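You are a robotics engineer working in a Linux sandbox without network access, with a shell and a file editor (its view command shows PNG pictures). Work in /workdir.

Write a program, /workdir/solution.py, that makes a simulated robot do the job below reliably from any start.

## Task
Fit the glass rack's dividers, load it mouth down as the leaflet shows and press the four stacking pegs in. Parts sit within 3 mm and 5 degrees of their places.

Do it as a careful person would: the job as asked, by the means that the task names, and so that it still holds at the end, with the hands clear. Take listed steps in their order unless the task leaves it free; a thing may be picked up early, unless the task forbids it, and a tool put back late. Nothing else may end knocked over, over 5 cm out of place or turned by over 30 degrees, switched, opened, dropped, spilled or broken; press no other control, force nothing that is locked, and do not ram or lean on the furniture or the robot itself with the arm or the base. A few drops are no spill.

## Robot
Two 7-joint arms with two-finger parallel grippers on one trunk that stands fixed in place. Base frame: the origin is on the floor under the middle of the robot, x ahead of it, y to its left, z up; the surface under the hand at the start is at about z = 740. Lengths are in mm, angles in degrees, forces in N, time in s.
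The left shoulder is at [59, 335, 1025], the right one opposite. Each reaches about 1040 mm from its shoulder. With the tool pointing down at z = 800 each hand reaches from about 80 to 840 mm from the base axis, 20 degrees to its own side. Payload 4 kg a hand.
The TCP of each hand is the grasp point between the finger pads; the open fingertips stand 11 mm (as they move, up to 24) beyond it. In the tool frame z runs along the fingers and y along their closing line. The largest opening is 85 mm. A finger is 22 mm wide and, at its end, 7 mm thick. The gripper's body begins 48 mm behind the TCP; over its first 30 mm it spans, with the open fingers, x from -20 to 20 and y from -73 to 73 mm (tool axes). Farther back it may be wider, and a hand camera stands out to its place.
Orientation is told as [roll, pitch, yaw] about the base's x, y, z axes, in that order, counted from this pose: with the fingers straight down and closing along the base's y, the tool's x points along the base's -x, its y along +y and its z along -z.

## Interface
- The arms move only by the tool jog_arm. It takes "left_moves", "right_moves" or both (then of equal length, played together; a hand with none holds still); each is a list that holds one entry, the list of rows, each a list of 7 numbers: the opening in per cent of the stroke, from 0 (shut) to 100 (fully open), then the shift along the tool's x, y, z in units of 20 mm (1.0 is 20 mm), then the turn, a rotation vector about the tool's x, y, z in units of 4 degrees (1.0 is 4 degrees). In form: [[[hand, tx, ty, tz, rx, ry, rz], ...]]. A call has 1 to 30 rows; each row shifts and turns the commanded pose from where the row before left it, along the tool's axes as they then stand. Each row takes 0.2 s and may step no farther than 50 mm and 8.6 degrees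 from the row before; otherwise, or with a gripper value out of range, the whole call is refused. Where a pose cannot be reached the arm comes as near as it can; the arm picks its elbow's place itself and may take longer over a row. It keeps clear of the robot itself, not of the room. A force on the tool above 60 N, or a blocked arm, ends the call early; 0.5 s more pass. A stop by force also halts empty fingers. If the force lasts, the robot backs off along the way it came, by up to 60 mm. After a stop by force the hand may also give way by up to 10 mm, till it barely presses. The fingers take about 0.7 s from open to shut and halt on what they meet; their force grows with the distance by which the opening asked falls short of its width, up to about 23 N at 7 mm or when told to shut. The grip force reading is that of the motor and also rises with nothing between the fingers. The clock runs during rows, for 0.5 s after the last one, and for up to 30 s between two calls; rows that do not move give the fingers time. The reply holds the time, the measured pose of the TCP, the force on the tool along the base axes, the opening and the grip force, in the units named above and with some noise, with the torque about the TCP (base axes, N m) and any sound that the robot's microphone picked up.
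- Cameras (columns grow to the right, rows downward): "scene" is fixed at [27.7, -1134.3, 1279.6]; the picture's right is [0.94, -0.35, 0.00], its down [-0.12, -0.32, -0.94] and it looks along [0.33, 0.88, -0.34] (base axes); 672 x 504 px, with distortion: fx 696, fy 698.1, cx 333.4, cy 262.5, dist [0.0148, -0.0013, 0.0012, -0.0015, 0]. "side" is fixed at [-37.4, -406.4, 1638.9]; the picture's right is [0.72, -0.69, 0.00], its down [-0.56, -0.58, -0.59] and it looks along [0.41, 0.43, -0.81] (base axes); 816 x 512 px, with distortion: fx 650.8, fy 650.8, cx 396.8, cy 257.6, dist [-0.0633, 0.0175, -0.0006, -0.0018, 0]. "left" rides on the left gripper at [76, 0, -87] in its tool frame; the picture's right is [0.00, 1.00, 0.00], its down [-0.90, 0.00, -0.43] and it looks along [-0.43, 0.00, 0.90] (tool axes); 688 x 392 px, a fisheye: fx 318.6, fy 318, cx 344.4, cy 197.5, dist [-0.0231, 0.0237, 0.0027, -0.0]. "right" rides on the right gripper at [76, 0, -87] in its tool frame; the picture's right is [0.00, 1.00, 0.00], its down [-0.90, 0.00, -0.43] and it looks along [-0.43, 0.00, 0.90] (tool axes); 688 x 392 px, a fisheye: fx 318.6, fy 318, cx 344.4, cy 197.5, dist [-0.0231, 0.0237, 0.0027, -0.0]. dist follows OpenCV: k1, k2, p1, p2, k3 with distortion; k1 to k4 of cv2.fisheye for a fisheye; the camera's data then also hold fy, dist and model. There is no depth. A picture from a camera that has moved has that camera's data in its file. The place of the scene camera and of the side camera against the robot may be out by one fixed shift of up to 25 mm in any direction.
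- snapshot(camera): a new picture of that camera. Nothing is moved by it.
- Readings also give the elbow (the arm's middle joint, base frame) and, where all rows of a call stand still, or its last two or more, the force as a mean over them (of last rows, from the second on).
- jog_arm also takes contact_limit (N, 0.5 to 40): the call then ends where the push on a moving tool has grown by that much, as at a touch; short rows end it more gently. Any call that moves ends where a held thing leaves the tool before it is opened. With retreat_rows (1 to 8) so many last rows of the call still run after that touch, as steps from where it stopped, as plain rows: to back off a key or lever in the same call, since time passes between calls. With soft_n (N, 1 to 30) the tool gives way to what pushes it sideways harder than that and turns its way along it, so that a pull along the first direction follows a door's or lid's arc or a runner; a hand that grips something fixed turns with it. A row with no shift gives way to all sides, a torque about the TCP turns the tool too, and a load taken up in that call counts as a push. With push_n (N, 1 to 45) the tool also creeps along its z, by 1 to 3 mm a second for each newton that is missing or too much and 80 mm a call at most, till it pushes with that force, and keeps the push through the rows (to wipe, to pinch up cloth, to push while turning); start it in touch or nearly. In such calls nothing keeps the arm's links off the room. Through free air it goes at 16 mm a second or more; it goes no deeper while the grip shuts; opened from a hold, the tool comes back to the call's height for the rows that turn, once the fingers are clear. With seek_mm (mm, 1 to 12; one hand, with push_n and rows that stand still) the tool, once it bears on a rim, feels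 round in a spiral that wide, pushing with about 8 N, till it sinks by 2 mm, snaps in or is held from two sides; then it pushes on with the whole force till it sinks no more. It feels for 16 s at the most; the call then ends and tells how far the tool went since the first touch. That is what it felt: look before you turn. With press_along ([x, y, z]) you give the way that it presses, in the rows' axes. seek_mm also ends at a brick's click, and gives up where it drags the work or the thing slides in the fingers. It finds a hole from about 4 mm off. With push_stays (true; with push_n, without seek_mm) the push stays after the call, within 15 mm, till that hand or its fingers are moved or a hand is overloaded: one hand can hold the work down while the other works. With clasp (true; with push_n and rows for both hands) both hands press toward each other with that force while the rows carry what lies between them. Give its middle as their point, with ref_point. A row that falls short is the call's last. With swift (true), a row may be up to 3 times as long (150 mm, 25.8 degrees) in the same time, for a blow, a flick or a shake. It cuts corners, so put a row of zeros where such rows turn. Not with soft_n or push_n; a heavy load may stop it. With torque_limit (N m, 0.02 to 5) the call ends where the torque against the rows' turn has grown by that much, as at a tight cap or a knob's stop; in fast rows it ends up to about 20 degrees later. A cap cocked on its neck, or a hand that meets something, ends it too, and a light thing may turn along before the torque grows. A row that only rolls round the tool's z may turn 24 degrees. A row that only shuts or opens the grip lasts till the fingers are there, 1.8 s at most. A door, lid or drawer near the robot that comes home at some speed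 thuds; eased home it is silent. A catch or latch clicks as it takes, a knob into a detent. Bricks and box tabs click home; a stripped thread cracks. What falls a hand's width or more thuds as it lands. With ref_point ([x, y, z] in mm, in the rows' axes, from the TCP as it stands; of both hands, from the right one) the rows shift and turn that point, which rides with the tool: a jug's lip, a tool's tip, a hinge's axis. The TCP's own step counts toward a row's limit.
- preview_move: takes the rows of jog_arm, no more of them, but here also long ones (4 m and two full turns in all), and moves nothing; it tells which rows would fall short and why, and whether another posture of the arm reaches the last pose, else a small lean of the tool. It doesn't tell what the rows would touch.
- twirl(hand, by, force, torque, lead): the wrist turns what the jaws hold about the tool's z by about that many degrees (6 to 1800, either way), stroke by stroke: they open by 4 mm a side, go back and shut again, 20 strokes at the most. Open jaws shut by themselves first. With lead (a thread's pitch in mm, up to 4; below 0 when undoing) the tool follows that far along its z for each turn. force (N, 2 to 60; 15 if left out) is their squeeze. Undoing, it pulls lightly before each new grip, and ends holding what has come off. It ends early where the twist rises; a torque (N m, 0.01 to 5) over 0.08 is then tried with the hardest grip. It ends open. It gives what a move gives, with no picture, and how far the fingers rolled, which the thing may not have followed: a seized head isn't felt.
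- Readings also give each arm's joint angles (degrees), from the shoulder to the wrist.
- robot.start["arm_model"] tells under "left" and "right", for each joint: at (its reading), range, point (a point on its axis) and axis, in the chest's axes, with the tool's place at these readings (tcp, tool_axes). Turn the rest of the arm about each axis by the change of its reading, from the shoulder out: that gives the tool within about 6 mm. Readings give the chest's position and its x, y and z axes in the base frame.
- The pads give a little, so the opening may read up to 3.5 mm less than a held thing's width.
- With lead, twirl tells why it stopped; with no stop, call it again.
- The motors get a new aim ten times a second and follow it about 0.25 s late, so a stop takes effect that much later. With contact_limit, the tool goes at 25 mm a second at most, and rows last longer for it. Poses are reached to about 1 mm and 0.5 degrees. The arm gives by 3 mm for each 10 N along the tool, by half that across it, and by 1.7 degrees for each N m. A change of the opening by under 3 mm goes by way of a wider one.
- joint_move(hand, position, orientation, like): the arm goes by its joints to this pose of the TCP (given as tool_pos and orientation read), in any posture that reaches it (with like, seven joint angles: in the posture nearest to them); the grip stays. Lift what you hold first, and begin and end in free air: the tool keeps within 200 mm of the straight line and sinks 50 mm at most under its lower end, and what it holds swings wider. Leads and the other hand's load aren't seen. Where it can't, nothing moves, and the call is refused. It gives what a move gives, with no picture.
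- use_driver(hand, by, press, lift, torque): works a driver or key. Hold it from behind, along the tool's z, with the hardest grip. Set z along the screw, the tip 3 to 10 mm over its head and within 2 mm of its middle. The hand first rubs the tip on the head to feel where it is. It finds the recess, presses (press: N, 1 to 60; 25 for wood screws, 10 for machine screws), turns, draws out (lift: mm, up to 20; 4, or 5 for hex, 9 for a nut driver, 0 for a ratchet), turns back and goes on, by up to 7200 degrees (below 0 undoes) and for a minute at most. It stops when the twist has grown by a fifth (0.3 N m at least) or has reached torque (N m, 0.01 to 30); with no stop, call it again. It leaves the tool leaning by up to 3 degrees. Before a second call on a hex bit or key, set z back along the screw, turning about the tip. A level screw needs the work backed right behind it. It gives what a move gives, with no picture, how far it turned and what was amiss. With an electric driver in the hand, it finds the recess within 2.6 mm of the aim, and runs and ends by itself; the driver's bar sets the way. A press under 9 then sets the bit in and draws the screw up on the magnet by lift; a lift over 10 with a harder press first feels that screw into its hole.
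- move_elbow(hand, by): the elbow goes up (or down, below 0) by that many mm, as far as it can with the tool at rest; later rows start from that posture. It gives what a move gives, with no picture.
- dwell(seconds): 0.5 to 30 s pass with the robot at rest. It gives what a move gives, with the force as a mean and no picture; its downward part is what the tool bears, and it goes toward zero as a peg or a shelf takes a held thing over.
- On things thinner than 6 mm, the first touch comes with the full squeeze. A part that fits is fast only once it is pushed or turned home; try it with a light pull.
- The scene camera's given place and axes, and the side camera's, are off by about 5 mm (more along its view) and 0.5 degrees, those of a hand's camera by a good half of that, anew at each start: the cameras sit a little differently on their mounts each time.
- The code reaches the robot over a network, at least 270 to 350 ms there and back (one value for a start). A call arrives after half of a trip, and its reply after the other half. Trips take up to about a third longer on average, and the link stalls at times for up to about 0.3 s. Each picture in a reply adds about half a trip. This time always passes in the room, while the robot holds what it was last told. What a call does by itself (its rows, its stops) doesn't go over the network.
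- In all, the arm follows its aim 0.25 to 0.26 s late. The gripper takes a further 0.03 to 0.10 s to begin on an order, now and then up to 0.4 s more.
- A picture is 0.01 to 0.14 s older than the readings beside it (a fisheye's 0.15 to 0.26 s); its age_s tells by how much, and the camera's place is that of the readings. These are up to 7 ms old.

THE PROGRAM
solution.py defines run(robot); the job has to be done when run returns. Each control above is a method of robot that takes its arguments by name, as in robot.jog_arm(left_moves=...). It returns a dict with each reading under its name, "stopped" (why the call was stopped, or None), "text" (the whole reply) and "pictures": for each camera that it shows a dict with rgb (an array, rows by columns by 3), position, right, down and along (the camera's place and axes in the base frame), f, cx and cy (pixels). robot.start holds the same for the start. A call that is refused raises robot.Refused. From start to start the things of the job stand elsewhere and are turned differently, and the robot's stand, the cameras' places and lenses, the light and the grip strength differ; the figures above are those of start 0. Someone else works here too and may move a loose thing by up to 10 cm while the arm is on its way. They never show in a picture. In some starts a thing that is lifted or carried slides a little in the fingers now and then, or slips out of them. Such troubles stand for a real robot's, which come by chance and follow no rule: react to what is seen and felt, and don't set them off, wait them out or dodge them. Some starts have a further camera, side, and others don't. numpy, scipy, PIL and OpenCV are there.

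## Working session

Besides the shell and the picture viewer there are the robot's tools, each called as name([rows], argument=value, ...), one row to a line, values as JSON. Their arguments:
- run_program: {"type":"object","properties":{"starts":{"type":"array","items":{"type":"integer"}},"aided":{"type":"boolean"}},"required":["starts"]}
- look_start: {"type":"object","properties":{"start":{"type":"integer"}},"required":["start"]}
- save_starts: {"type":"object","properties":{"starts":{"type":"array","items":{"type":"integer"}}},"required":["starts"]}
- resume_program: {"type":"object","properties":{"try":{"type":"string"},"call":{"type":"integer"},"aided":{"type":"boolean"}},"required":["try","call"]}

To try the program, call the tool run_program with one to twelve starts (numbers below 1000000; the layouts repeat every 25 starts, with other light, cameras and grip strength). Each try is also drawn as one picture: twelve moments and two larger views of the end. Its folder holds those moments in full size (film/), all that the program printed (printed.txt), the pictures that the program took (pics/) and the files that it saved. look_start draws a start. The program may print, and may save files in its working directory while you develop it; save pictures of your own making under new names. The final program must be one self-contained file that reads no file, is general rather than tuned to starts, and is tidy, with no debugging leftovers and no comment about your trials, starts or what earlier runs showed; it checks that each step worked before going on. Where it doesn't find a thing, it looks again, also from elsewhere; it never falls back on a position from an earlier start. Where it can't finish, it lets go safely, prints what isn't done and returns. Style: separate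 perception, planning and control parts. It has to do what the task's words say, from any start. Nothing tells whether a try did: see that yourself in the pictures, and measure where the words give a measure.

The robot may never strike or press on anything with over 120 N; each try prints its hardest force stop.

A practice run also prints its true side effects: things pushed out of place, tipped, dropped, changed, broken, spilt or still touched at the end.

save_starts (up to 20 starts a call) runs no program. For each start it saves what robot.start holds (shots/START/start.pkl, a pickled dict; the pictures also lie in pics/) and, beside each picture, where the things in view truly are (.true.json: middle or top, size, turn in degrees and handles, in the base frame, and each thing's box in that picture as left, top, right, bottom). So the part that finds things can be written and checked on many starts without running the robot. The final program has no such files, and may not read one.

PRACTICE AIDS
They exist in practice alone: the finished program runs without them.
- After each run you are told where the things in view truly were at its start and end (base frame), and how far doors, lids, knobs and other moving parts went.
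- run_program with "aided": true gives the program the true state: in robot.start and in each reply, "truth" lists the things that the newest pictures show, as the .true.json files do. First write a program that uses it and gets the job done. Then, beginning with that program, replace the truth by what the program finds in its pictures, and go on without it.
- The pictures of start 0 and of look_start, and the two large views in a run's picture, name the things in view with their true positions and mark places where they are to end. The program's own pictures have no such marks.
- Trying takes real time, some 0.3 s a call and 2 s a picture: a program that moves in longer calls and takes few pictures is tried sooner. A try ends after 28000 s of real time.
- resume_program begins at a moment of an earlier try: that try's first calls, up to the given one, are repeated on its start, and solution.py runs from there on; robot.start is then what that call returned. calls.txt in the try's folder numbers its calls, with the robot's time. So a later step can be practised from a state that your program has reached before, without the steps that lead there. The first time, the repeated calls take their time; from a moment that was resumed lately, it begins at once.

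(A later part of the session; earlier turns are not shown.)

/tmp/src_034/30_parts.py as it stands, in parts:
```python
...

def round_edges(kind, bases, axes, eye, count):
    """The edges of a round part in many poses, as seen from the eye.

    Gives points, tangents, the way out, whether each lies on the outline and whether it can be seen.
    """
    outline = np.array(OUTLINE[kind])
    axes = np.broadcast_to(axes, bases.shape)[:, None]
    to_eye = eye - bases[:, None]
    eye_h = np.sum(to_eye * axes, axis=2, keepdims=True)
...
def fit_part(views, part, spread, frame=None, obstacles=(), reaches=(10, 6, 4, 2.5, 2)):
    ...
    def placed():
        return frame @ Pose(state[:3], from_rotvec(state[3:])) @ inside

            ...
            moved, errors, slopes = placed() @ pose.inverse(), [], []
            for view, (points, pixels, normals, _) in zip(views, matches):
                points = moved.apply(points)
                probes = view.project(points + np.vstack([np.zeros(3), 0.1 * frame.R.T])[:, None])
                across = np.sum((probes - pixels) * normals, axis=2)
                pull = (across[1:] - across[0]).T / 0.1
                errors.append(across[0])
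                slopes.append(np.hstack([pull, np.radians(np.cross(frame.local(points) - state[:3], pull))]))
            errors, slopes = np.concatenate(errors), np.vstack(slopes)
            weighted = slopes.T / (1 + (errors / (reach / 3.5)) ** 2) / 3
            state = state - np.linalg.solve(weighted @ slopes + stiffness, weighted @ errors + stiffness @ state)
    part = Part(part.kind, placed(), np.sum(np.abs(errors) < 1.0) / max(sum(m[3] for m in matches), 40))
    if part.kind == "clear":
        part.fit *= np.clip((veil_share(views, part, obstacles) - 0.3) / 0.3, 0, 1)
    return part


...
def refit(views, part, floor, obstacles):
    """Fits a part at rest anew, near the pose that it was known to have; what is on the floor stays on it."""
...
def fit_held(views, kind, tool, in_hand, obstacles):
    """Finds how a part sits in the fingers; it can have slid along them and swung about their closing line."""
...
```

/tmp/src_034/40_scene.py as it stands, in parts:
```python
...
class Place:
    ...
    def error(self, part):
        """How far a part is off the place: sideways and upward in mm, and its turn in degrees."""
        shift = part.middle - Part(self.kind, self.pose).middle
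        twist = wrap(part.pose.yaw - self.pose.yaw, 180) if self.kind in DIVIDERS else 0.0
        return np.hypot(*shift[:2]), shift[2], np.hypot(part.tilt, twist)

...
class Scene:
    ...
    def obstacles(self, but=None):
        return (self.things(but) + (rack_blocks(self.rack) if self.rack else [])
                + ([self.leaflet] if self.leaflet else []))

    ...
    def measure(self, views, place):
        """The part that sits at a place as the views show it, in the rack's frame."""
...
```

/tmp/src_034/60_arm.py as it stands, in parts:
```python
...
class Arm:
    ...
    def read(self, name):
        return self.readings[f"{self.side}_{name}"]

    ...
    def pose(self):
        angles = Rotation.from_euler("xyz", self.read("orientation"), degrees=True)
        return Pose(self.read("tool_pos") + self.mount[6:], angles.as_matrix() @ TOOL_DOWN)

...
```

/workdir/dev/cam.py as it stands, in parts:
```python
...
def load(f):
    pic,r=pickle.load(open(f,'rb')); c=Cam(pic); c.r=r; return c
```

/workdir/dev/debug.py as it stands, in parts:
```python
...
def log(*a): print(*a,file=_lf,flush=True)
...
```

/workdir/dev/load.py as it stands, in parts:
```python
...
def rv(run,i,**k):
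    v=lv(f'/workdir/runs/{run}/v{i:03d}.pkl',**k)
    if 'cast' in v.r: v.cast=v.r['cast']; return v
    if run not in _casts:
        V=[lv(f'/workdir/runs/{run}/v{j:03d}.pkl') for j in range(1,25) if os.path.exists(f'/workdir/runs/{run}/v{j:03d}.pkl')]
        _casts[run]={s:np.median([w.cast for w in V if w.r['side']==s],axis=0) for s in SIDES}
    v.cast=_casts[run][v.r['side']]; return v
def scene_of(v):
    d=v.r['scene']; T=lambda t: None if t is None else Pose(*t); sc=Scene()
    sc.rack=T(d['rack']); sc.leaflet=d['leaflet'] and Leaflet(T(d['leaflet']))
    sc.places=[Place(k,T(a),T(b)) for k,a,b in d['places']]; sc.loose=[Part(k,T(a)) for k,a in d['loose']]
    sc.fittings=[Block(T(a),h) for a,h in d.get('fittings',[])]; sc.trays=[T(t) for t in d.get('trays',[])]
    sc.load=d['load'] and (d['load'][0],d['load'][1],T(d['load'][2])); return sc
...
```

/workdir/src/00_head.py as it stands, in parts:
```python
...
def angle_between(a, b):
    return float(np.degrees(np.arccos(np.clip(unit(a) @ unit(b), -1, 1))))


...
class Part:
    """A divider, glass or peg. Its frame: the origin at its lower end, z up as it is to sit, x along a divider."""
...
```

```bash
cd /workdir; cp -r src /tmp/src_036; cat dev/load.py dev/debug.py; cat /tmp/a7.py /tmp/a11.py
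```

```text
import glob,pickle,sys,os,time,json
for _f in sorted(glob.glob('/workdir/src/*.py')): exec(compile(open(_f).read(),_f,'exec'))
np.set_printoptions(suppress=True,linewidth=170,precision=2)
Z6=np.zeros(9)
def rp(r,side): return Pose(np.array(r[side+'_tool_pos'],float),Rotation.from_euler('xyz',r[side+'_orientation'],degrees=True).as_matrix()@TOOL_DOWN)
CAL=pickle.load(open('/workdir/dev/cal007.pkl','rb'))
def v7(s,i): return lv(f'/workdir/runs/007_start{s}/v{i:03d}.pkl',mount=CAL[s,'left' if 2<=i<=10 else 'right'])
def lv(f,side='left',mount=None,w=None):
    pic,r=pickle.load(open(f,'rb'))
    if isinstance(pic['rgb'],bytes):
        pic['rgb']=cv2.imdecode(np.frombuffer(pic['rgb'],np.uint8),1)[...,::-1]; side=r['side']
        if mount is None: mount=r['mount']
    if mount is None: mount=Z6
    mount=np.r_[mount,np.zeros(9-len(mount))]; T=rp(r,side).shifted(mount[6:]); w=r.get(side+'_grip_width',85) if w is None else w
    v=None
    if 'other_mount' in r:
        A=Arm(None,side,r); B=Arm(None,'left' if side=='right' else 'right',r); A.other=B; A.mount=mount; B.mount=r['other_mount']; v=A.view(pic)
    v=v or View(pic,[T.apply(p) for p in finger_parts(w)],mount); v.tool=T; v.r=r; return v
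def sv(s):
    d=pickle.load(open(f'/workdir/shots/{s}/start.pkl','rb')); return [View(d['pictures'][c],[rp(d,c).apply(p) for p in finger_parts(85)],Z6) for c in ('left','right')]
def draw(v,pts=(),sc=2,mask=False,cols=((0,0,255),(0,255,0),(255,0,255),(255,255,0),(0,255,255)),px=()):
    im=v.rgb[...,::-1].copy()
    if mask: im[v.clear<.5]=im[v.clear<.5]//2+np.array([100,0,0],np.uint8)
    im=cv2.resize(im,None,fx=sc,fy=sc,interpolation=cv2.INTER_CUBIC if sc>1 else cv2.INTER_AREA)
    for k,P in enumerate([v.project(np.asarray(P)) for P in pts if len(P)]+list(px)):
        for u in P.reshape(-1,2):
            if np.abs(u).max()<5000: cv2.circle(im,tuple(np.round(((u+.5)*sc-.5)*8).astype(int).tolist()),7,cols[k%len(cols)],-1,cv2.LINE_AA,3)
    return im
def tile(ims,cols,out='/tmp/m.png'):
    h=max(i.shape[0] for i in ims); w=max(i.shape[1] for i in ims)
    ims=[np.pad(i,((0,h-i.shape[0]),(0,w-i.shape[1]),(0,0))) for i in ims]
    while len(ims)%cols: ims.append(np.zeros_like(ims[0]))
    cv2.imwrite(out,np.vstack([np.hstack(ims[i:i+cols]) for i in range(0,len(ims),cols)]))

def pe(v,part):
    p,t,o,rim,vis=part_edges(part,v.pose.p); return p[vis]
def crop(v,im,sc,P,m=25):
    u=v.project(np.asarray(P).reshape(-1,3)); a=np.maximum(u.min(0)-m,0); b=u.max(0)+m
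    return im[int(a[1]*sc):int(b[1]*sc),int(a[0]*sc):int(b[0]*sc)]

_casts={}
def rv(run,i,**k):
    v=lv(f'/workdir/runs/{run}/v{i:03d}.pkl',**k)
    if 'cast' in v.r: v.cast=v.r['cast']; return v
    if run not in _casts:
        V=[lv(f'/workdir/runs/{run}/v{j:03d}.pkl') for j in range(1,25) if os.path.exists(f'/workdir/runs/{run}/v{j:03d}.pkl')]
        _casts[run]={s:np.median([w.cast for w in V if w.r['side']==s],axis=0) for s in SIDES}
    v.cast=_casts[run][v.r['side']]; return v
def scene_of(v):
    d=v.r['scene']; T=lambda t: None if t is None else Pose(*t); sc=Scene()
    sc.rack=T(d['rack']); sc.leaflet=d['leaflet'] and Leaflet(T(d['leaflet']))
    sc.places=[Place(k,T(a),T(b)) for k,a,b in d['places']]; sc.loose=[Part(k,T(a)) for k,a in d['loose']]
    sc.fittings=[Block(T(a),h) for a,h in d.get('fittings',[])]; sc.trays=[T(t) for t in d.get('trays',[])]
    sc.load=d['load'] and (d['load'][0],d['load'][1],T(d['load'][2])); return sc
def ov(v,sc=1,scene=None):
    S=scene or scene_of(v); P=[pe(v,p) for p in S.things()]
    return draw(v,[np.vstack(P)[::2] if P else []],sc=sc)
def survey_views(run,idx=range(3,19)):
    v24=rv(run,24); mts={v24.r['side']:v24.r['mount'],('left' if v24.r['side']=='right' else 'right'):v24.r['other_mount']}
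    return [rv(run,i,mount=mts[rv(run,i).r['side']]) for i in idx], scene_of(rv(run,19))
def ortho(v,frame,half,sc=2):
    a,b=np.meshgrid(np.arange(-half[0],half[0],1/sc),np.arange(-half[1],half[1],1/sc))
    return v.sample(v.rgb,v.project(frame.apply(np.stack([a,b,0*a],-1))))[...,::-1].copy()

# ---- development only
import pickle as _pk, time as _tm, traceback as _tb
np.set_printoptions(suppress=True,precision=1,linewidth=250)
_lf=open('log.txt','w')
def log(*a): print(*a,file=_lf,flush=True)
_n=[0]; _calls=[0]; _job=[None]
def _ps(P): return '%s ax%s yaw%.1f'%(P.p,(P.R[:,2]*100).round().astype(int),P.yaw)
def _look2(self):
    pic=self.robot.snapshot(camera=self.side)["pictures"][self.side]
    _n[0]+=1; _calls[0]+=1
    v=self.view(pic); v.name='v%03d'%_n[0]
    meta={k:x for k,x in self.readings.items() if k not in('pictures','text')}; meta.update(side=self.side,mount=self.mount,other_mount=self.other.mount,cast=v.cast)
    J=_job[0]; sc=J.scene; T=lambda P: None if P is None else (P.p,P.R)
    meta['scene']=dict(rack=T(sc.rack),leaflet=T(sc.leaflet and sc.leaflet.pose),places=[(p.kind,T(p.pose),T(p.filled)) for p in sc.places],loose=[(p.kind,T(p.pose)) for p in sc.loose],fittings=[(T(b.pose),b.half) for b in sc.fittings],trays=[T(t) for t in sc.trays],load=J.load and (J.load.arm.side,J.load.kind,T(J.load.in_hand)))
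    p=dict(pic); p['rgb']=cv2.imencode('.png',pic['rgb'][...,::-1])[1].tobytes()
    _pk.dump((p,meta),open(v.name+'.pkl','wb'))
    log('     look',v.name,self.side,self.pose.p,'call',_calls[0])
    return v
Arm.look=_look2
_jog=Arm._jog
def _jog2(self,poses,**o):
    _jog(self,poses,**o); r=self.readings; _calls[0]+=1
    extra={k:x for k,x in r.items() if not k.startswith(('left','right','chest')) and k not in('text','time','pictures','truth','stopped') and not k.startswith('stopped in')}
    log('     #%d %s t%.1f n%d'%(_calls[0],self.side[0],r['time'],len(poses)),self.pose.p,'e',self.pose.p-poses[-1].p,hand_angles(self.side,self.pose.R).round(),'F',self.force,'w',self.opening,'TW%s'%np.round(self.read('joint angles')) if self.twisted else '',{k:v for k,v in o.items() if k!='press_along'} or '',(r['stopped'] or '')[:110],extra or '')
Arm._jog=_jog2
def _wrap(owner,name,show):
    f=getattr(owner,name) if owner else globals()[name]
    def g(*a,**k):
        t=_tm.process_time()
        try: r=f(*a,**k)
        except Setback as e:
            if not getattr(e,'told',0): e.told=1; log('!! SETBACK in',name,':',e)
            raise
        s=show(r,*a,**k)
        if s: log(s,'(%.1fs)'%(_tm.process_time()-t))
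        return r
    if owner: setattr(owner,name,g)
    else: globals()[name]=g
_init=Job.__init__
def _init2(self,robot): _job[0]=self; _init(self,robot)
Job.__init__=_init2
def _cp(r,*a): _calls[0]+=1; return None if r else '  preview NO '+a[0].side+' '+_pv[0]
_pv=['']
_wrap(Arm,'can_pass',_cp)
def _ut(r,s,p): _calls[0]+=1; return '!! untwist %s -> %s %s'%(s.side,s.pose.p,np.round(s.read('joint angles')))
_wrap(Arm,'untwist',_ut)
_wrap(Planner,'route',lambda r,s,side,a,b,*x,**k:None if r else '!! no route %s %s %s -> %s %s'%(side,a.p,hand_angles(side,a.R),b.p,hand_angles(side,b.R)))
_loose=lambda sc:' | '.join('%s %s t%.0f f%.2f'%(p.kind,p.middle,p.tilt,p.fit) for p in sc.loose)
_wrap(Job,'calibrate',lambda r,s,arm,**k:'CAL %s %d %s rack %s'%(arm.side,len(r),arm.mount.round(2).tolist(),_ps(s.scene.rack)))
_wrap(Job,'survey',lambda r,s:'SURVEY leaflet %s\n  %s'%(_ps(s.scene.leaflet.pose),_loose(s.scene)))
_wrap(Job,'choose_fetch',lambda r,s,k,t:(lambda r,so:('RELAY ' if so else '')+'PLAN %s %s at %s tilt %.0f cost %.1f skew %d open %.0f tool %s %s end %s %s'%(r.side,k,r.part.middle,r.part.tilt,r.cost,r.skew,r.opening,r.tool.p,hand_angles(r.side,r.tool.R),r.end and r.end.p,r.end and hand_angles(r.side,r.end.R)))(*r))
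_wrap(Job,'fetch',lambda r,s,k,t:'HELD %s w %.1f in hand %s'%(k,s.load.arm.opening,_ps(s.load.in_hand)))
_wrap(Job,'sight',lambda r,s,**k:'  slid %.1f'%r)
_wrap(None,'fit_held',lambda r,*a:'  INHAND %s %s fit %.2f'%(r.kind,_ps(r.pose),r.fit))
_wrap(None,'fit_rack',lambda r,*a,**k:'  rack %s %.2f share %.2f'%(r[0].p[:2],r[0].yaw,r[1]))
_wrap(Scene,'measure',lambda r,s,v,place:'MEASURE %s %s err %s fit %.2f d %s'%(r.kind,place.pose.p[:2],np.array(place.error(r)),r.fit,r.middle-Part(r.kind,place.pose).middle))
_wrap(None,'find_tumbled',lambda r,*a:'!! TUMBLED %s %s ax%s x%s fit %.2f'%(r.kind,r.middle,(r.axis*100).round(),(r.pose.R[:,0]*100).round(),r.fit))
_wrap(None,'stray_spot',lambda r,v,k,*a:'  stray %s %s'%(k,r))
_wrap(Scene,'examine',lambda r,s,v,k,c:'!! EXAMINED '+' | '.join('%s t%.0f f%.2f'%(p.middle,p.tilt,p.fit) for p in s.loose if p.kind==k))
_wrap(Planner,'handovers',lambda r,s,side,k,ih,h:'!! HANDOVERS %d %s'%(len(r),r and (hand_angles(side,(r[0][0]@ih.inverse()).R),hand_angles([e for e in SIDES if e!=side][0],(r[0][0]@r[0][1]).R),r[0][1].p)))
_wrap(Planner,'shoves',lambda r,s,p:'!! SHOVES %d %s'%(len(r),r and (r[0][0],r[0][1].p,r[0][2].p)))
_re=Scene.recheck
def _re2(self,views,centre,reach):
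    b={id(p):(p,p.middle) for p in self.loose}; t=_tm.process_time(); _re(self,views,centre,reach)
    log('  recheck',' '.join('%s%s:%.2f'%(p.kind[0],p.middle-b[id(p)][1],p.fit) for p in self.loose if id(p) in b and (p.middle!=b[id(p)][1]).any()),'(%.1fs)'%(_tm.process_time()-t))
    for p,m in b.values():
        if p not in self.loose: log('!! LOST',p.kind,m)
    for p in self.loose:
        if id(p) not in b: log('!! FOUND',p.kind,p.middle,'tilt %.0f fit %.2f'%(p.tilt,p.fit))
Scene.recheck=_re2
for _k in ('fill_next','put_in','put_down','hand_over','final_check','look_at','post_lookout','search','push_home','closer_look'): _wrap(Job,_k,lambda *a,**k:None)
_run=run
def run(robot):
    pm=robot.preview_move
    def pv(**k):
        r=pm(**k); _pv[0]=r['text'][:300].replace('\n',' '); return r
    robot.preview_move=pv
    try: _run(robot)
    except Exception:
        log(_tb.format_exc()); raise
    log('END',sum(bool(p.filled) for p in _job[0].scene.places))
import glob,re,collections
import numpy as np
fits=collections.defaultdict(list); rows=[]
for f in sorted(glob.glob('/workdir/runs/0[23]*_start*/log.txt')):
    run=f.split('/')[-2]
    if run[:3] in('028','029','030','031','032','034'): continue
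    cur=None
    for n,l in enumerate(open(f)):
        m=re.match(r'\s+INHAND (\w+) .* fit ([\d.]+)',l)
        if m:
            fits[m[1]].append((float(m[2]),run,n+1))
            if cur: cur['fit'].append(float(m[2]))
        m=re.match(r'HELD (\w+) w ([\d.]+).*ax\[\s*(-?\d+)\s+(-?\d+)\s+(-?\d+)\]',l)
        if m:
            cur=dict(run=run,line=n+1,w=float(m[2]),ax=(int(m[3]),int(m[4]),int(m[5])),fit=[],seek=0,snap=0,set=0,meas=[]) if m[1]=='peg' else None
            if cur: rows.append(cur)
        if cur:
            cur['seek']+='seek_mm' in l; cur['snap']+='snap' in l; cur['set']+='SETBACK in put_in' in l
            m=re.match(r'MEASURE peg .* fit ([\d.]+)',l)
            if m: cur['meas'].append(float(m[1]))
            if l.startswith(('PLAN','RELAY')): cur=None
for k,v in fits.items():
    a=np.array([x[0] for x in v]); print(k,len(a),np.percentile(a,[0,1,5,50]).round(2),[x for x in sorted(v)[:7] if x[0]<0.42])
G=collections.defaultdict(list)
for r in rows: G[int(round(np.degrees(np.arctan2(r['ax'][0],-r['ax'][2]))/15)*15)].append(r)
for k in sorted(G):
    v=G[k]; print(k,len(v),'seek',sum(r['seek']>0 for r in v),'setback',sum(r['set']>0 for r in v),'nosnap',sum(r['snap']==0 and bool(r['meas']) for r in v))
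for r in rows:
    if r['set'] or (r['snap']==0 and r['meas']) or r['seek']: print(r['run'],r['line'],r['w'],r['ax'],r['fit'],'seek',r['seek'],'snap',r['snap'],'set',r['set'],r['meas'][:2])
exec(open('/workdir/dev/load.py').read())
import re
def rivals(S,V,part):
    return [o for find in (find_standing, find_lying) for o in find(V, part.kind, part.middle, 30.0, S.floor, S.obstacles(but=part))]
for f in sorted(glob.glob('/workdir/runs/03[356]*_start*/log.txt')+glob.glob('/workdir/runs/02[56]*_start*/log.txt')):
    run=f.split('/')[-2]; L=open(f).read().split('\n')
    for n,l in enumerate(L):
        m=re.match(r'(?:RELAY )?PLAN \w+ (\w+) at \[(.*?)\] tilt (\d+)',l)
        if not m or m[1] in DIVIDERS or (m[1]!='peg' and int(m[3])<20): continue
        v=next((re.match(r'\s+look v(\d+)',x) for x in L[n+1:n+9] if 'look v' in x),None)
        if not v: continue
        V=[rv(run,int(v[1]))]; S=scene_of(V[0]); c=np.array(m[2].split(),float)
        p=min(S.loose,key=lambda p:np.linalg.norm(p.middle-c)); s=S.refit(V,p)
        if s.fit<0.75:
            t=time.time(); p.pose=s.pose; R=rivals(S,V,p)
            print(run,v[1],p.kind,'tilt %.0f fit %.2f'%(p.tilt,s.fit),'rivals',' '.join('t%.0f d%.0f a%.0f f%.2f;'%(o.tilt,np.linalg.norm(o.middle-p.middle),angle_between(o.axis,p.axis),o.fit) for o in sorted(R,key=lambda o:-o.fit)[:2]),'%.1fs'%(time.time()-t),flush=True)
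```

```bash
cd /workdir; cat src/60_arm.py; ls runs | tail -15; ls runs/036_start302 | head; ls runs/036_start302/pics | wc -l
```

```text
# ======================================================================================
# Control
# ======================================================================================

ARM_SPRING = 1.2  # N for each mm that a pressing hand stays behind its aim
PEG_PUSH = 20.0
ELBOW_OUT = [-40, 20, -60, 95, 20, 70, 140]
EASY_JOINTS = np.array([[-115, 5, -150, 0, -80, 0, -180], [110, 126, 35, 145, 120, 117, 180]])


class Setback(Exception):
    """A step did not work out; the job takes stock and tries again."""


class Arm:
    """One arm: moves its hand along straight lines, works its fingers and takes its pictures."""

    def __init__(self, robot, side, readings):
        self.robot, self.side, self.readings = robot, side, readings
        self.mount = np.zeros(9)
        self.aim = self.pose
        self.asked = self.opening
        self.casts = []
        self.other = None

    def read(self, name):
        return self.readings[f"{self.side}_{name}"]

    @property
    def pose(self):
        angles = Rotation.from_euler("xyz", self.read("orientation"), degrees=True)
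        return Pose(self.read("tool_pos") + self.mount[6:], angles.as_matrix() @ TOOL_DOWN)

    @property
    def opening(self):
        return float(self.read("grip_width"))

    @property
    def force(self):
        return np.array(self.read("ft_force"), float)

    @property
    def pressing(self):
        return np.linalg.norm(self.force) > 3

    @property
    def stopped(self):
        return self.readings.get("stopped") or ""

    @property
    def heard(self):
        return str(self.readings.get("heard") or "")

    @property
    def twisted(self):
        """Whether the arm has got into a posture from which its joints soon come to their ends."""
        joints = np.array(self.read("joint angles"))
        return bool(np.any((joints < EASY_JOINTS[0]) | (joints > EASY_JOINTS[1])))

    def set_mount(self, mount):
        self.aim = self.aim.shifted(mount[6:] - self.mount[6:])
        self.mount = mount

    def _rows(self, poses):
        hand = float(np.clip(100 * self.asked / STROKE, 0, 100))
        return [[hand, *(a.local(b.p) / 20).tolist(), *(to_rotvec(a.R.T @ b.R) / 4).tolist()]
                for a, b in zip([self.aim, *poses], poses)]

    def _note(self, reply):
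        self.readings.clear()
        self.readings.update(reply)

    def _jog(self, poses, **options):
        try:
            self._note(self.robot.jog_arm(**{f"{self.side}_moves": [self._rows(poses)]}, **options))
        except self.robot.Refused as refusal:
            raise Setback(f"a move of the {self.side} hand was refused") from refusal
        self.aim = poses[-1]
        if self.stopped or "push_n" in options or not (self.pressing or self.pose.near(self.aim, 6, 1.5)):
            self.aim = self.pose
        elif not self.pressing:
            shift, rotation = self.pose.p - self.aim.p, to_rotvec(self.aim.R.T @ self.pose.R)
            self.aim = Pose(self.aim.p + 0.4 * shift, self.aim.R @ from_rotvec(0.4 * rotation))

    def can_pass(self, waypoints):
        """Asks the robot whether the arm would reach all along this way."""
        poses = path_through(self.side, [self.aim, *waypoints], 400.0, 75.0)
        poses = [b for a, b in zip([None, *poses], poses) if a is not b]
        try:
            reply = self.robot.preview_move(**{f"{self.side}_moves": [self._rows(poses[:30])]})
        except self.robot.Refused:
            return True
        return "fall short" not in reply["text"]

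    def move(self, *waypoints, step=40.0, **options):
        """Goes through the waypoints; tells whether the hand got there without a stop."""
        kept = [self.aim]
        for pose in waypoints[:-1]:
            if not pose.near(kept[-1], 2, 1):
                kept.append(pose)
        poses = path_through(self.side, kept + [waypoints[-1]], step)
        poses += poses[-1:] * (1 if len(poses) < 6 or options else 3)
        for first in range(0, len(poses), 30):
            self._jog(poses[first:first + 30], **options)
            goal = poses[first:first + 30][-1]
            if not (self.stopped or options or self.pose.near(goal, 6, 3)) and self.pose.near(goal, 20, 6):
                self._jog([goal] * 2)
            if self.stopped or not self.pose.near(goal, 6, 3):
                return False
        return True

    def untwist(self, point):
        """Goes by the joints to a point, with the tool pointing down and the elbow up and out."""
        with suppress(self.robot.Refused):
            self._note(self.robot.joint_move(hand=self.side, position=(point - self.mount[6:]).tolist(),
                                             orientation=[0, 0, 0], like=ELBOW_OUT))
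            self.aim = self.pose

    def nudge(self, goal, **options):
        """Moves by the difference between the goal and the hand's measured pose."""
        pose = self.pose
        return self.move(Pose(self.aim.p + goal.p - pose.p, goal.R @ pose.R.T @ self.aim.R), **options)

    def settle(self, goal, within=0.5, tries=3):
        """Trims the hand's pose by small moves until it is within so many mm of the goal, sideways."""
        for _ in range(tries):
            shift, rotation = goal.p - self.pose.p, to_rotvec(self.pose.R.T @ goal.R)
            if np.linalg.norm(shift[:2]) < within and abs(shift[2]) < 1.5 and np.linalg.norm(rotation) < 0.5:
                break
            if not self.nudge(goal):
                break

    def feel_to(self, goal, limit, slack):
        """Goes slowly to the goal or to a touch, and on again if over slack mm remain; gives the mm that remain."""
        way = unit(goal.p - self.pose.p)
        left = (goal.p - self.pose.p) @ way
        for _ in range(4):
            self.nudge(goal, step=5.0, contact_limit=limit)
            before, left = left, (goal.p - self.pose.p) @ way
            if left < slack or before - left < 1.5 or "left the tool" in self.stopped:
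                break
        return float(left)

    def press(self, force, most):
        """Presses straight down up to the force or by most mm, then eases off; gives what was heard."""
        start, sounds = self.pose.p[2], ""
        for _ in range(3):
            missing, left = force - self.force[2], most - (start - self.pose.p[2])
            if missing < 3 or left < 0.5:
                break
            self.move(raised(self.aim, -missing / ARM_SPRING - min(left, 8)), step=5.0, contact_limit=float(missing))
            sounds += self.heard
            if self.stopped:
                break
        self.ease()
        return sounds

    def ease(self):
        """Takes the push off whatever the hand presses on."""
        if self.pressing:
            self.move(self.pose, step=10.0)

    def seek(self, force, width):
        """Presses down and feels round for a hole; gives what was heard."""
        self._jog([self.aim] * 3, push_n=force, seek_mm=width, press_along=(-EZ @ self.aim.R).tolist())
        return self.heard

    def grip(self, opening):
        self.asked = opening
        self._jog([self.aim] * 2)

    def draw_back(self, by):
        """Opens the fingers a little and draws the hand back along them."""
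        self.grip(min(self.opening + 14, STROKE))
        self.move(backed(self.aim, by), step=20.0)

    def block(self, tool=None):
        """Boxes round the hand and its camera, for the other hand to keep clear of."""
        tool = tool or self.pose
        return [Block.spanning(tool, (-60, 85), (-85, 85), (-380, 35)),
                Block.spanning(tool, (0, 120), (-45, 45), (-140, -65))]

    def view(self, picture):
        solids = [arm.pose.apply(part) for arm in (self, self.other) for part in finger_parts(arm.opening)]
        ball = np.vstack([np.eye(3), -np.eye(3), unit(box_corners(*[(-1, 1)] * 3))]) * 1.15
        solids += [self.other.pose.apply(b[:3] + b[3] * ball) for b in body_balls()]
        view = View(picture, solids, self.mount)
        self.casts.append(view.cast)
        view.cast = np.median(self.casts, axis=0)
        return view

    def look(self):
        return self.view(self.robot.snapshot(camera=self.side)["pictures"][self.side])
035_start97
035_start98
035_start99
036_start168
036_start300
036_start301
036_start302
036_start303
036_start304
036_start305
036_start306
036_start307
036_start308
036_start309
036_start95
calls.txt
film
film.png
log.txt
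pics
printed.txt
solution.py
v001.pkl
v002.pkl
v003.pkl
332
```

```bash
cd /workdir; (timeout 500 python3 /tmp/a11.py > /tmp/a11_before.txt 2>&1; wc -l /tmp/a11_before.txt; cat /tmp/a11_before.txt | head -80)
```

```text
48 /tmp/a11_before.txt
025_start200 109 peg tilt 0 fit 0.64 rivals t0 d0 a0 f0.64; t90 d28 a90 f0.18; 0.1s
025_start202 097 peg tilt 92 fit 0.00 rivals t90 d12 a8 f0.32; 0.0s
025_start202 109 peg tilt 89 fit 0.63 rivals t88 d0 a1 f0.63; t0 d26 a89 f0.53; 0.1s
025_start203 110 peg tilt 0 fit 0.72 rivals t0 d0 a0 f0.76; t90 d28 a90 f0.34; 0.1s
025_start204 101 peg tilt 92 fit 0.48 rivals t86 d2 a7 f0.58; t0 d27 a92 f0.21; 0.1s
025_start204 107 peg tilt 0 fit 0.51 rivals t0 d0 a0 f0.51; t90 d20 a90 f0.36; 0.1s
025_start206 109 peg tilt 0 fit 0.71 rivals t0 d0 a0 f0.72; t90 d19 a90 f0.19; 0.1s
026_start214 115 peg tilt 0 fit 0.66 rivals t0 d0 a0 f0.66; t90 d28 a90 f0.19; 0.1s
026_start215 103 peg tilt 0 fit 0.71 rivals t0 d0 a0 f0.76; t89 d21 a89 f0.39; 0.1s
026_start216 121 peg tilt 0 fit 0.71 rivals t0 d0 a0 f0.71; t90 d19 a90 f0.18; 0.1s
026_start239 121 peg tilt 0 fit 0.72 rivals t0 d0 a0 f0.74; t90 d18 a90 f0.22; 0.1s
026_start240 115 peg tilt 0 fit 0.67 rivals t0 d0 a0 f0.66; t90 d19 a90 f0.18; 0.1s
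033_start118 097 peg tilt 95 fit 0.57 rivals t88 d2 a7 f0.64; t0 d26 a95 f0.51; 0.1s
033_start118 115 peg tilt 0 fit 0.70 rivals t0 d0 a0 f0.70; t90 d18 a90 f0.22; 0.1s
033_start143 109 peg tilt 95 fit 0.50 rivals t89 d2 a6 f0.60; t0 d25 a95 f0.46; 0.1s
033_start143 127 peg tilt 0 fit 0.55 rivals t0 d0 a0 f0.55; t90 d20 a90 f0.23; 0.1s
033_start18 108 peg tilt 96 fit 0.39 rivals t88 d3 a8 f0.60; t0 d25 a96 f0.45; 0.1s
033_start18 109 peg tilt 86 fit 0.39 rivals t0 d25 a86 f0.67; t88 d1 a3 f0.58; 0.1s
033_start18 128 peg tilt 0 fit 0.18 rivals t88 d27 a88 f0.71; 0.1s
033_start18 129 peg tilt 86 fit 0.59 rivals t87 d1 a1 f0.60; t0 d18 a86 f0.28; 0.1s
033_start68 106 peg tilt 95 fit 0.56 rivals t88 d2 a7 f0.61; t0 d26 a95 f0.47; 0.1s
033_start68 124 peg tilt 0 fit 0.63 rivals t0 d0 a0 f0.64; t90 d20 a90 f0.23; 0.1s
033_start69 107 peg tilt 97 fit 0.38 rivals t88 d3 a9 f0.43; t0 d25 a97 f0.41; 0.1s
033_start69 108 peg tilt 1 fit 0.59 rivals t0 d0 a1 f0.61; t90 d21 a90 f0.39; 0.1s
033_start69 144 peg tilt 88 fit 0.54 rivals t0 d26 a88 f0.67; t88 d1 a1 f0.57; 0.1s
033_start73 097 peg tilt 90 fit 0.67 rivals t87 d1 a3 f0.89; t0 d27 a90 f0.17; 0.1s
033_start73 103 peg tilt 90 fit 0.59 rivals t87 d2 a3 f0.67; t91 d20 a176 f0.23; 0.1s
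033_start73 115 peg tilt 0 fit 0.59 rivals t0 d0 a0 f0.57; t90 d20 a90 f0.20; 0.1s
033_start74 131 peg tilt 0 fit 0.64 rivals t0 d0 a0 f0.64; t90 d19 a90 f0.19; 0.1s
033_start93 103 peg tilt 95 fit 0.51 rivals t89 d2 a7 f0.55; t0 d25 a95 f0.46; 0.1s
035_start193 100 peg tilt 95 fit 0.58 rivals t88 d2 a6 f0.68; t0 d26 a95 f0.50; 0.1s
035_start218 102 peg tilt 95 fit 0.51 rivals t89 d2 a7 f0.59; t0 d26 a95 f0.47; 0.1s
035_start243 112 peg tilt 93 fit 0.60 rivals t88 d2 a5 f0.68; t0 d26 a93 f0.58; 0.1s
035_start243 130 peg tilt 0 fit 0.71 rivals t0 d0 a0 f0.72; t90 d20 a90 f0.22; 0.1s
035_start268 102 peg tilt 93 fit 0.73 rivals t88 d2 a4 f0.91; t0 d26 a93 f0.53; 0.1s
035_start43 109 peg tilt 94 fit 0.59 rivals t88 d2 a6 f0.68; t0 d26 a94 f0.54; 0.1s
035_start94 103 peg tilt 97 fit 0.49 rivals t88 d3 a10 f0.50; t0 d25 a97 f0.39; 0.1s
035_start95 087 green tilt 95 fit 0.00 rivals  0.0s
035_start97 100 peg tilt 89 fit 0.55 rivals t88 d1 a2 f0.56; t0 d26 a89 f0.36; 0.1s
035_start97 118 peg tilt 0 fit 0.17 rivals t94 d30 a94 f0.91; t0 d36 a0 f0.29; 0.1s
035_start97 119 peg tilt 95 fit 0.48 rivals t89 d2 a6 f0.53; t0 d18 a95 f0.38; 0.1s
035_start98 097 peg tilt 90 fit 0.67 rivals t90 d1 a0 f0.65; t90 d17 a179 f0.29; 0.1s
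035_start98 124 peg tilt 0 fit 0.72 rivals t0 d0 a0 f0.72; t90 d22 a90 f0.18; 0.1s
036_start168 100 peg tilt 95 fit 0.56 rivals t88 d2 a7 f0.60; t0 d26 a95 f0.42; 0.1s
036_start302 103 peg tilt 91 fit 0.46 rivals t0 d31 a91 f0.57; t89 d11 a171 f0.48; 0.1s
036_start304 097 peg tilt 92 fit 0.68 rivals t87 d2 a6 f0.88; t0 d19 a92 f0.15; 0.1s
036_start304 098 peg tilt 92 fit 0.56 rivals t89 d2 a4 f0.66; 0.1s
036_start306 109 peg tilt 0 fit 0.71 rivals t0 d0 a0 f0.71; t91 d19 a91 f0.21; 0.1s
```

```bash
cd /workdir; python3 - <<'E'
import re
p='src/30_parts.py'; s=open(p).read()
s=s.replace("""            errors, slopes = np.concatenate(errors), np.vstack(slopes)
            weighted""","""            errors, slopes = np.concatenate(errors), np.vstack(slopes)
            errors -= np.clip(np.median(errors), 0, PEG_BLEED if part.kind == "peg" and BL[0] else 0)
            weighted""")
s=s.replace("""    part = Part(part.kind, placed(), np.sum(np.abs(errors) < 1.0)""","""    errors -= np.clip(np.median(errors), 0, PEG_BLEED if part.kind == "peg" and BL[1] else 0)
    part = Part(part.kind, placed(), np.sum(np.abs(errors) < 1.0)""")
s=s.replace("def round_edges(","PEG_BLEED=0.9\nBL=[0,0]\n\n\ndef round_edges(",1)
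open(p,'w').write(s)
E
cat > /tmp/b1.py <<'E'
exec(open('/workdir/dev/load.py').read())
import re
def rivals(S,V,part):
    return [o for find in (find_standing, find_lying) for o in find(V, part.kind, part.middle, 30.0, S.floor, S.obstacles(but=part))]
for l in open('/tmp/a11_before.txt'):
    run,v,kind=l.split()[:3]
    if kind!='peg': continue
    L=open(f'/workdir/runs/{run}/log.txt').read().split('\n')
    n=next(i for i,x in enumerate(L) if 'look v'+v in x)
    m=next(re.match(r'(?:RELAY )?PLAN \w+ (\w+) at \[(.*?)\] tilt (\d+)',x) for x in L[n::-1] if 'PLAN' in x)
    out=run+' '+v
    for bl in ([0,1],[1,0]):
        BL[:]=bl
        V=[rv(run,int(v))]; S=scene_of(V[0]); c=np.array(m[2].split(),float)
        p=min(S.loose,key=lambda p:np.linalg.norm(p.middle-c)); t0=p.tilt; s=S.refit(V,p); p.pose=s.pose; R=rivals(S,V,p)
        out+=' || t%.0f>%.0f f%.2f: '%(t0,p.tilt,s.fit)+' '.join('t%.0f d%.0f a%.0f f%.2f;'%(o.tilt,np.linalg.norm(o.middle-p.middle),angle_between(o.axis,p.axis),o.fit) for o in sorted(R,key=lambda o:-o.fit)[:2])
    print(out,flush=True)
E
python3 /tmp/b1.py
```

```text
025_start200 109 || t0>0 f0.71: t0 d0 a0 f0.71; t90 d28 a90 f0.18; || t0>0 f0.83: t0 d0 a0 f0.83; t90 d18 a90 f0.19;
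025_start202 097 || t92>92 f0.00: t90 d12 a8 f0.32; || t92>92 f0.00: t90 d12 a8 f0.31;
025_start202 109 || t90>89 f0.66: t88 d0 a1 f0.72; t0 d26 a89 f0.51; || t90>89 f0.89: t88 d0 a1 f0.91; t0 d27 a89 f0.61;
025_start203 110 || t0>0 f0.95: t0 d0 a0 f1.00; t90 d28 a90 f0.34; || t0>0 f1.00: t0 d0 a0 f1.00; t90 d28 a90 f0.34;
025_start204 101 || t92>92 f0.63: t86 d2 a7 f0.78; t0 d27 a92 f0.21; || t92>92 f0.86: t88 d1 a4 f0.95; t89 d17 a15 f0.17;
025_start204 107 || t0>0 f0.97: t0 d0 a0 f0.97; t90 d20 a90 f0.36; || t0>0 f1.00: t0 d0 a0 f1.00; t90 d21 a90 f0.33;
025_start206 109 || t0>0 f0.75: t0 d0 a0 f0.75; t90 d19 a90 f0.19; || t0>0 f0.88: t0 d0 a0 f0.88; t90 d20 a90 f0.17;
026_start214 115 || t0>0 f0.71: t0 d0 a0 f0.71; t90 d28 a90 f0.19; || t0>0 f0.84: t0 d0 a0 f0.84; t90 d27 a90 f0.16;
026_start215 103 || t0>0 f0.92: t0 d0 a0 f0.92; t89 d21 a89 f0.39; || t0>0 f0.93: t0 d0 a0 f0.93; t89 d21 a89 f0.38;
026_start216 121 || t0>0 f0.71: t0 d0 a0 f0.71; t90 d19 a90 f0.18; || t0>0 f0.89: t0 d0 a0 f0.87; t90 d20 a90 f0.21;
026_start239 121 || t0>0 f0.79: t0 d0 a0 f0.80; t90 d18 a90 f0.21; || t0>0 f0.93: t0 d0 a0 f0.91; t91 d20 a91 f0.20;
026_start240 115 || t0>0 f0.74: t0 d0 a0 f0.71; t90 d19 a90 f0.18; || t0>0 f0.84: t0 d0 a0 f0.86; t90 d29 a90 f0.18;
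033_start118 097 || t95>95 f0.87: t88 d2 a7 f0.94; t0 d26 a95 f0.47; || t95>94 f0.87: t89 d2 a5 f0.93; t0 d26 a94 f0.53;
033_start118 115 || t0>0 f0.89: t0 d0 a0 f0.89; t90 d18 a90 f0.22; || t0>0 f0.93: t0 d0 a0 f0.93; t90 d20 a90 f0.22;
033_start143 109 || t94>95 f0.59: t89 d2 a6 f0.67; t0 d25 a95 f0.47; || t94>94 f0.88: t89 d2 a5 f0.93; t0 d26 a94 f0.57;
033_start143 127 || t0>0 f0.74: t0 d0 a0 f0.74; t90 d20 a90 f0.23; || t0>0 f0.86: t0 d0 a0 f0.84; t90 d20 a90 f0.19;
033_start18 108 || t95>96 f0.80: t88 d3 a8 f0.82; t0 d25 a96 f0.42; || t95>95 f0.84: t89 d2 a6 f0.93; t0 d26 a95 f0.50;
033_start18 109 || t87>86 f0.91: t0 d25 a86 f0.67; t88 d1 a3 f0.67; || t87>86 f0.98: t88 d1 a2 f0.89; t0 d26 a86 f0.68;
033_start18 128 || t0>0 f0.18: t88 d27 a88 f0.73; || t0>0 f0.23: t91 d27 a91 f0.80; t91 d20 a91 f0.54;
033_start18 129 || t87>86 f0.67: t87 d1 a1 f0.84; t0 d26 a86 f0.25; || t87>87 f0.92: t89 d1 a2 f0.92; t0 d18 a87 f0.29;
033_start68 106 || t95>95 f0.76: t88 d2 a7 f0.85; t0 d26 a95 f0.46; || t95>94 f0.84: t89 d2 a5 f0.91; t0 d26 a94 f0.55;
033_start68 124 || t0>0 f0.76: t0 d0 a0 f0.75; t90 d20 a90 f0.23; || t0>0 f0.86: t0 d0 a0 f0.86; t90 d20 a90 f0.21;
033_start69 107 || t97>97 f0.58: t88 d3 a9 f0.85; t0 d25 a97 f0.42; || t97>96 f0.77: t88 d3 a9 f0.93; t0 d22 a96 f0.38;
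033_start69 108 || t1>1 f0.63: t0 d0 a1 f0.64; t90 d21 a90 f0.39; || t1>1 f0.95: t0 d0 a1 f0.93; t90 d21 a90 f0.39;
033_start69 144 || t88>88 f0.66: t0 d26 a88 f0.67; t88 d1 a1 f0.63; || t88>87 f0.91: t88 d0 a1 f0.90; t0 d26 a87 f0.67;
033_start73 097 || t91>90 f0.82: t87 d1 a3 f0.89; t0 d27 a90 f0.17; || t91>90 f0.89: t88 d0 a2 f0.92; t0 d28 a90 f0.22;
033_start73 103 || t92>90 f0.78: t87 d2 a3 f0.92; t91 d20 a176 f0.26; || t92>90 f0.92: t88 d1 a2 f0.95; t90 d20 a179 f0.41;
033_start73 115 || t0>0 f0.86: t0 d0 a0 f0.84; t90 d21 a90 f0.21; || t0>0 f0.87: t0 d0 a0 f0.87; t90 d18 a90 f0.18;
033_start74 131 || t0>0 f0.67: t0 d0 a0 f0.66; t90 d19 a90 f0.19; || t0>0 f0.84: t0 d0 a0 f0.84; t90 d20 a90 f0.20;
033_start93 103 || t95>95 f0.87: t89 d2 a7 f0.94; t0 d25 a95 f0.47; || t95>94 f0.83: t89 d2 a5 f0.97; t0 d26 a94 f0.50;
035_start193 100 || t94>95 f0.86: t88 d2 a6 f0.94; t0 d26 a95 f0.50; || t94>93 f0.87: t88 d1 a5 f0.94; t0 d26 a93 f0.51;
035_start218 102 || t95>95 f0.83: t89 d2 a7 f0.93; t0 d26 a95 f0.49; || t95>94 f0.86: t89 d2 a5 f0.94; t0 d26 a94 f0.50;
035_start243 112 || t94>93 f0.86: t88 d2 a5 f0.94; t0 d26 a93 f0.58; || t94>93 f0.89: t89 d1 a4 f0.91; t0 d26 a93 f0.59;
035_start243 130 || t0>0 f0.76: t0 d0 a0 f0.76; t90 d20 a90 f0.22; || t0>0 f0.91: t0 d0 a0 f0.91; t90 d20 a90 f0.22;
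035_start268 102 || t93>93 f0.86: t88 d2 a4 f0.92; t0 d26 a93 f0.53; || t93>92 f0.88: t89 d1 a3 f0.89; t0 d27 a92 f0.53;
035_start43 109 || t94>94 f0.86: t88 d2 a6 f0.92; t0 d26 a94 f0.49; || t94>93 f0.87: t89 d1 a4 f0.93; t0 d26 a93 f0.57;
035_start94 103 || t96>97 f0.83: t88 d3 a9 f0.95; t0 d25 a97 f0.43; || t96>96 f0.86: t89 d2 a7 f0.97; t0 d26 a96 f0.38;
035_start97 100 || t91>89 f0.56: t88 d1 a2 f0.59; t0 d26 a89 f0.37; || t91>90 f0.89: t89 d1 a0 f0.89; t0 d22 a90 f0.22;
035_start97 118 || t0>0 f0.17: t94 d30 a94 f0.90; t0 d36 a0 f0.29; || t0>0 f0.13: t92 d34 a92 f0.90; t0 d28 a0 f0.24;
035_start97 119 || t95>95 f0.60: t89 d2 a6 f0.59; t0 d18 a95 f0.38; || t95>94 f0.80: t88 d2 a6 f0.90; t0 d26 a94 f0.32;
035_start98 097 || t91>90 f0.73: t90 d1 a0 f0.91; t90 d17 a179 f0.47; || t91>91 f0.89: t91 d0 a0 f0.90; t90 d17 a19 f0.22;
035_start98 124 || t0>0 f0.91: t0 d0 a0 f0.91; t90 d20 a90 f0.19; || t0>0 f0.91: t0 d0 a0 f0.91; t90 d22 a90 f0.20;
036_start168 100 || t95>95 f0.66: t88 d2 a7 f0.80; t0 d26 a95 f0.42; || t95>94 f0.87: t89 d2 a5 f0.93; t0 d26 a94 f0.42;
036_start302 103 || t90>91 f0.46: t0 d31 a91 f0.61; t89 d11 a171 f0.48; || t90>91 f0.46: t0 d31 a91 f0.90; t90 d1 a1 f0.48;
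036_start304 097 || t93>92 f0.83: t87 d2 a6 f0.89; t0 d19 a92 f0.15; || t93>92 f0.85: t88 d1 a5 f0.91; t0 d27 a92 f0.22;
036_start304 098 || t92>92 f0.83: t89 d2 a4 f0.90; || t92>92 f0.86: t89 d1 a3 f0.87; t0 d26 a92 f0.26;
036_start306 109 || t0>0 f0.79: t0 d0 a0 f0.78; t91 d19 a91 f0.21; || t0>0 f0.88: t0 d0 a0 f0.88; t90 d22 a90 f0.19;
```

```bash
cd /workdir; cat > /tmp/b2.py <<'E'
exec(open('/workdir/dev/load.py').read())
import re
rows=[];mrows=[]
for f in sorted(glob.glob('/workdir/runs/03[56]*_start*/log.txt')):
    run=f.split('/')[-2]; L=open(f).read().split('\n')
    for n,l in enumerate(L):
        if re.match(r'\s+INHAND peg',l):
            vs=[int(re.match(r'\s+look v(\d+)',x)[1]) for x in L[n-12:n] if 'look v' in x][-2:]
            V=[rv(run,i) for i in vs]; S=scene_of(V[1]); side,kind,ih=S.load
            tool=V[0].tool if V[0].r['side']==side else V[1].tool
            out=[]
            for bl in ([0,0],[1,0]):
                BL[:]=bl; out.append(fit_held(V,kind,tool,ih,S.obstacles()))
            d=tool.R@(out[1].pose.p-out[0].pose.p)
            rows.append([*d,angle_between(out[0].axis,out[1].axis),out[0].fit,out[1].fit])
            if np.linalg.norm(d[:2])>0.5 or out[1].fit<0.5: print(run,vs,np.array(rows[-1]))
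        m=re.match(r'MEASURE peg \[(.*?)\]',l)
        if m and 'look v' in L[n-2] :
            vs=[int(re.match(r'\s+look v(\d+)',x)[1]) for x in L[n-6:n] if 'look v' in x][-2:]
            V=[rv(run,i) for i in vs]; S=scene_of(V[1]); c=np.array(m[1].split(),float)
            pl=next(p for p in S.places if p.kind=='peg' and np.allclose(p.pose.p[:2],c)); out=[]
            for bl in ([0,0],[1,0]):
                BL[:]=bl; r=S.measure(V,pl); out+=[*pl.error(r),r.fit]
            mrows.append(out)
rows=np.array(rows); print(len(rows)); print(np.percentile(rows,[0,2,10,50,90,98,100],axis=0))
mrows=np.array(mrows); print(len(mrows)); print(np.percentile(mrows,[0,2,10,50,90,98,100],axis=0))
E
timeout 560 python3 /tmp/b2.py
```

```text
035_start193 [120, 121] [ 0.29 -0.53 -0.75  1.2   0.55  0.62]
035_start218 [104, 105] [-1.15 -0.68 -0.1   0.32  0.63  0.64]
035_start218 [128, 129] [-0.76  0.4   0.35  0.22  0.73  0.69]
035_start243 [114, 115] [-0.98 -0.6   0.01  0.58  0.62  0.65]
035_start243 [132, 133] [ 1.64 -2.84  2.27  3.59  0.67  0.73]
035_start268 [122, 123] [ 0.7  -0.86 -0.43  1.63  0.91  0.51]
035_start43 [111, 112] [-1.67 -1.07 -0.23  1.12  0.65  0.69]
035_start43 [129, 130] [ 0.33 -0.57 -0.6   1.29  0.27  0.5 ]
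035_start94 [111, 112] [-1.03  0.56  0.97  0.74  0.42  0.55]
035_start95 [158, 159] [-0.47 -0.07 -0.29  1.15  0.45  0.45]
035_start95 [164, 165] [ 0.13 -0.06 -0.75  0.26  0.28  0.35]
035_start95 [170, 171] [-0.15 -0.01 -0.29  0.58  0.38  0.38]
035_start95 [176, 177] [-0.51 -0.03 -0.45  1.26  0.45  0.53]
035_start96 [113, 114] [-0.62  0.18  0.26  0.7   0.35  0.47]
035_start96 [125, 126] [-1.41  0.05  0.92  1.08  0.33  0.5 ]
035_start97 [114, 115] [ 0.   -0.7  -0.23  1.37  0.63  0.67]
035_start97 [121, 122] [-0.73 -0.53  0.    0.44  0.67  0.65]
036_start168 [102, 103] [-5.18 -3.29 -0.79  7.19  0.77  0.64]
036_start168 [108, 109] [-0.49 -0.19 -0.44  1.39  0.6   0.62]
036_start300 [117, 118] [ 0.44 -0.27  0.2   0.28  0.77  0.73]
036_start301 [111, 112] [-0.49  0.21  0.1   0.71  0.88  0.95]
036_start302 [105, 106] [ 7.18  0.16 -0.89 10.    0.12  0.15]
036_start302 [120, 121] [0.   0.   0.   0.   0.48 0.48]
036_start302 [122, 123] [-0.01 -0.   -0.    0.    0.35  0.35]
036_start302 [131, 132] [-0.87 -0.02  0.22  1.06  0.5   0.62]
036_start302 [151, 152] [-1.09 -0.44 -0.14  0.29  0.71  0.92]
036_start304 [112, 113] [-0.03 -0.    0.03  0.02  0.47  0.47]
036_start305 [102, 103] [-0.73  0.13 -1.48  2.97  0.5   0.65]
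036_start305 [114, 115] [-0.46  0.5  -0.98  1.45  0.42  0.47]
036_start307 [103, 104] [-0.94  0.05 -0.53  2.1   0.47  0.6 ]
036_start307 [109, 110] [-0.51 -0.04 -0.62  1.6   0.57  0.61]
036_start309 [102, 103] [-0.53 -0.13  0.1   0.79  0.57  0.6 ]
036_start309 [108, 109] [-0.84 -0.25 -0.05  1.39  0.7   0.7 ]
036_start309 [120, 121] [-0.67 -0.2  -0.29  1.35  0.53  0.6 ]
036_start95 [119, 120] [ 0.2  -0.03 -0.74  0.46  0.33  0.4 ]
036_start95 [125, 126] [-0.08 -0.03 -0.34  0.54  0.42  0.47]
036_start95 [131, 132] [-0.75 -0.02 -0.75  1.81  0.5   0.57]
98
[[-5.18 -3.29 -1.48  0.    0.12  0.15]
 [-1.42 -1.18 -0.99  0.01  0.27  0.35]
 [-0.79 -0.46 -0.76  0.04  0.42  0.48]
 [-0.17 -0.03 -0.22  0.58  0.62  0.65]
 [ 0.1   0.07  0.1   1.45  0.77  0.79]
 [ 0.75  0.41  0.92  3.81  0.88  0.91]
 [ 7.18  0.56  2.27 10.    0.91  0.95]]
102
[[ 0.   -0.26  0.    0.    0.   -0.    0.    0.  ]
 [ 0.   -0.    0.    0.    0.   -0.    0.    0.  ]
 [ 0.18  0.38  0.15  0.83  0.1   0.59  0.3   0.92]
 [ 0.47  1.11  0.45  0.94  0.39  1.26  0.85  0.99]
 [ 0.98  1.74  1.06  1.    0.94  2.09  1.47  1.  ]
 [ 1.59  4.03  1.54  1.    1.66  4.28  1.94  1.  ]
 [ 2.86  4.42  2.14  1.    3.09  4.69  1.99  1.  ]]
```

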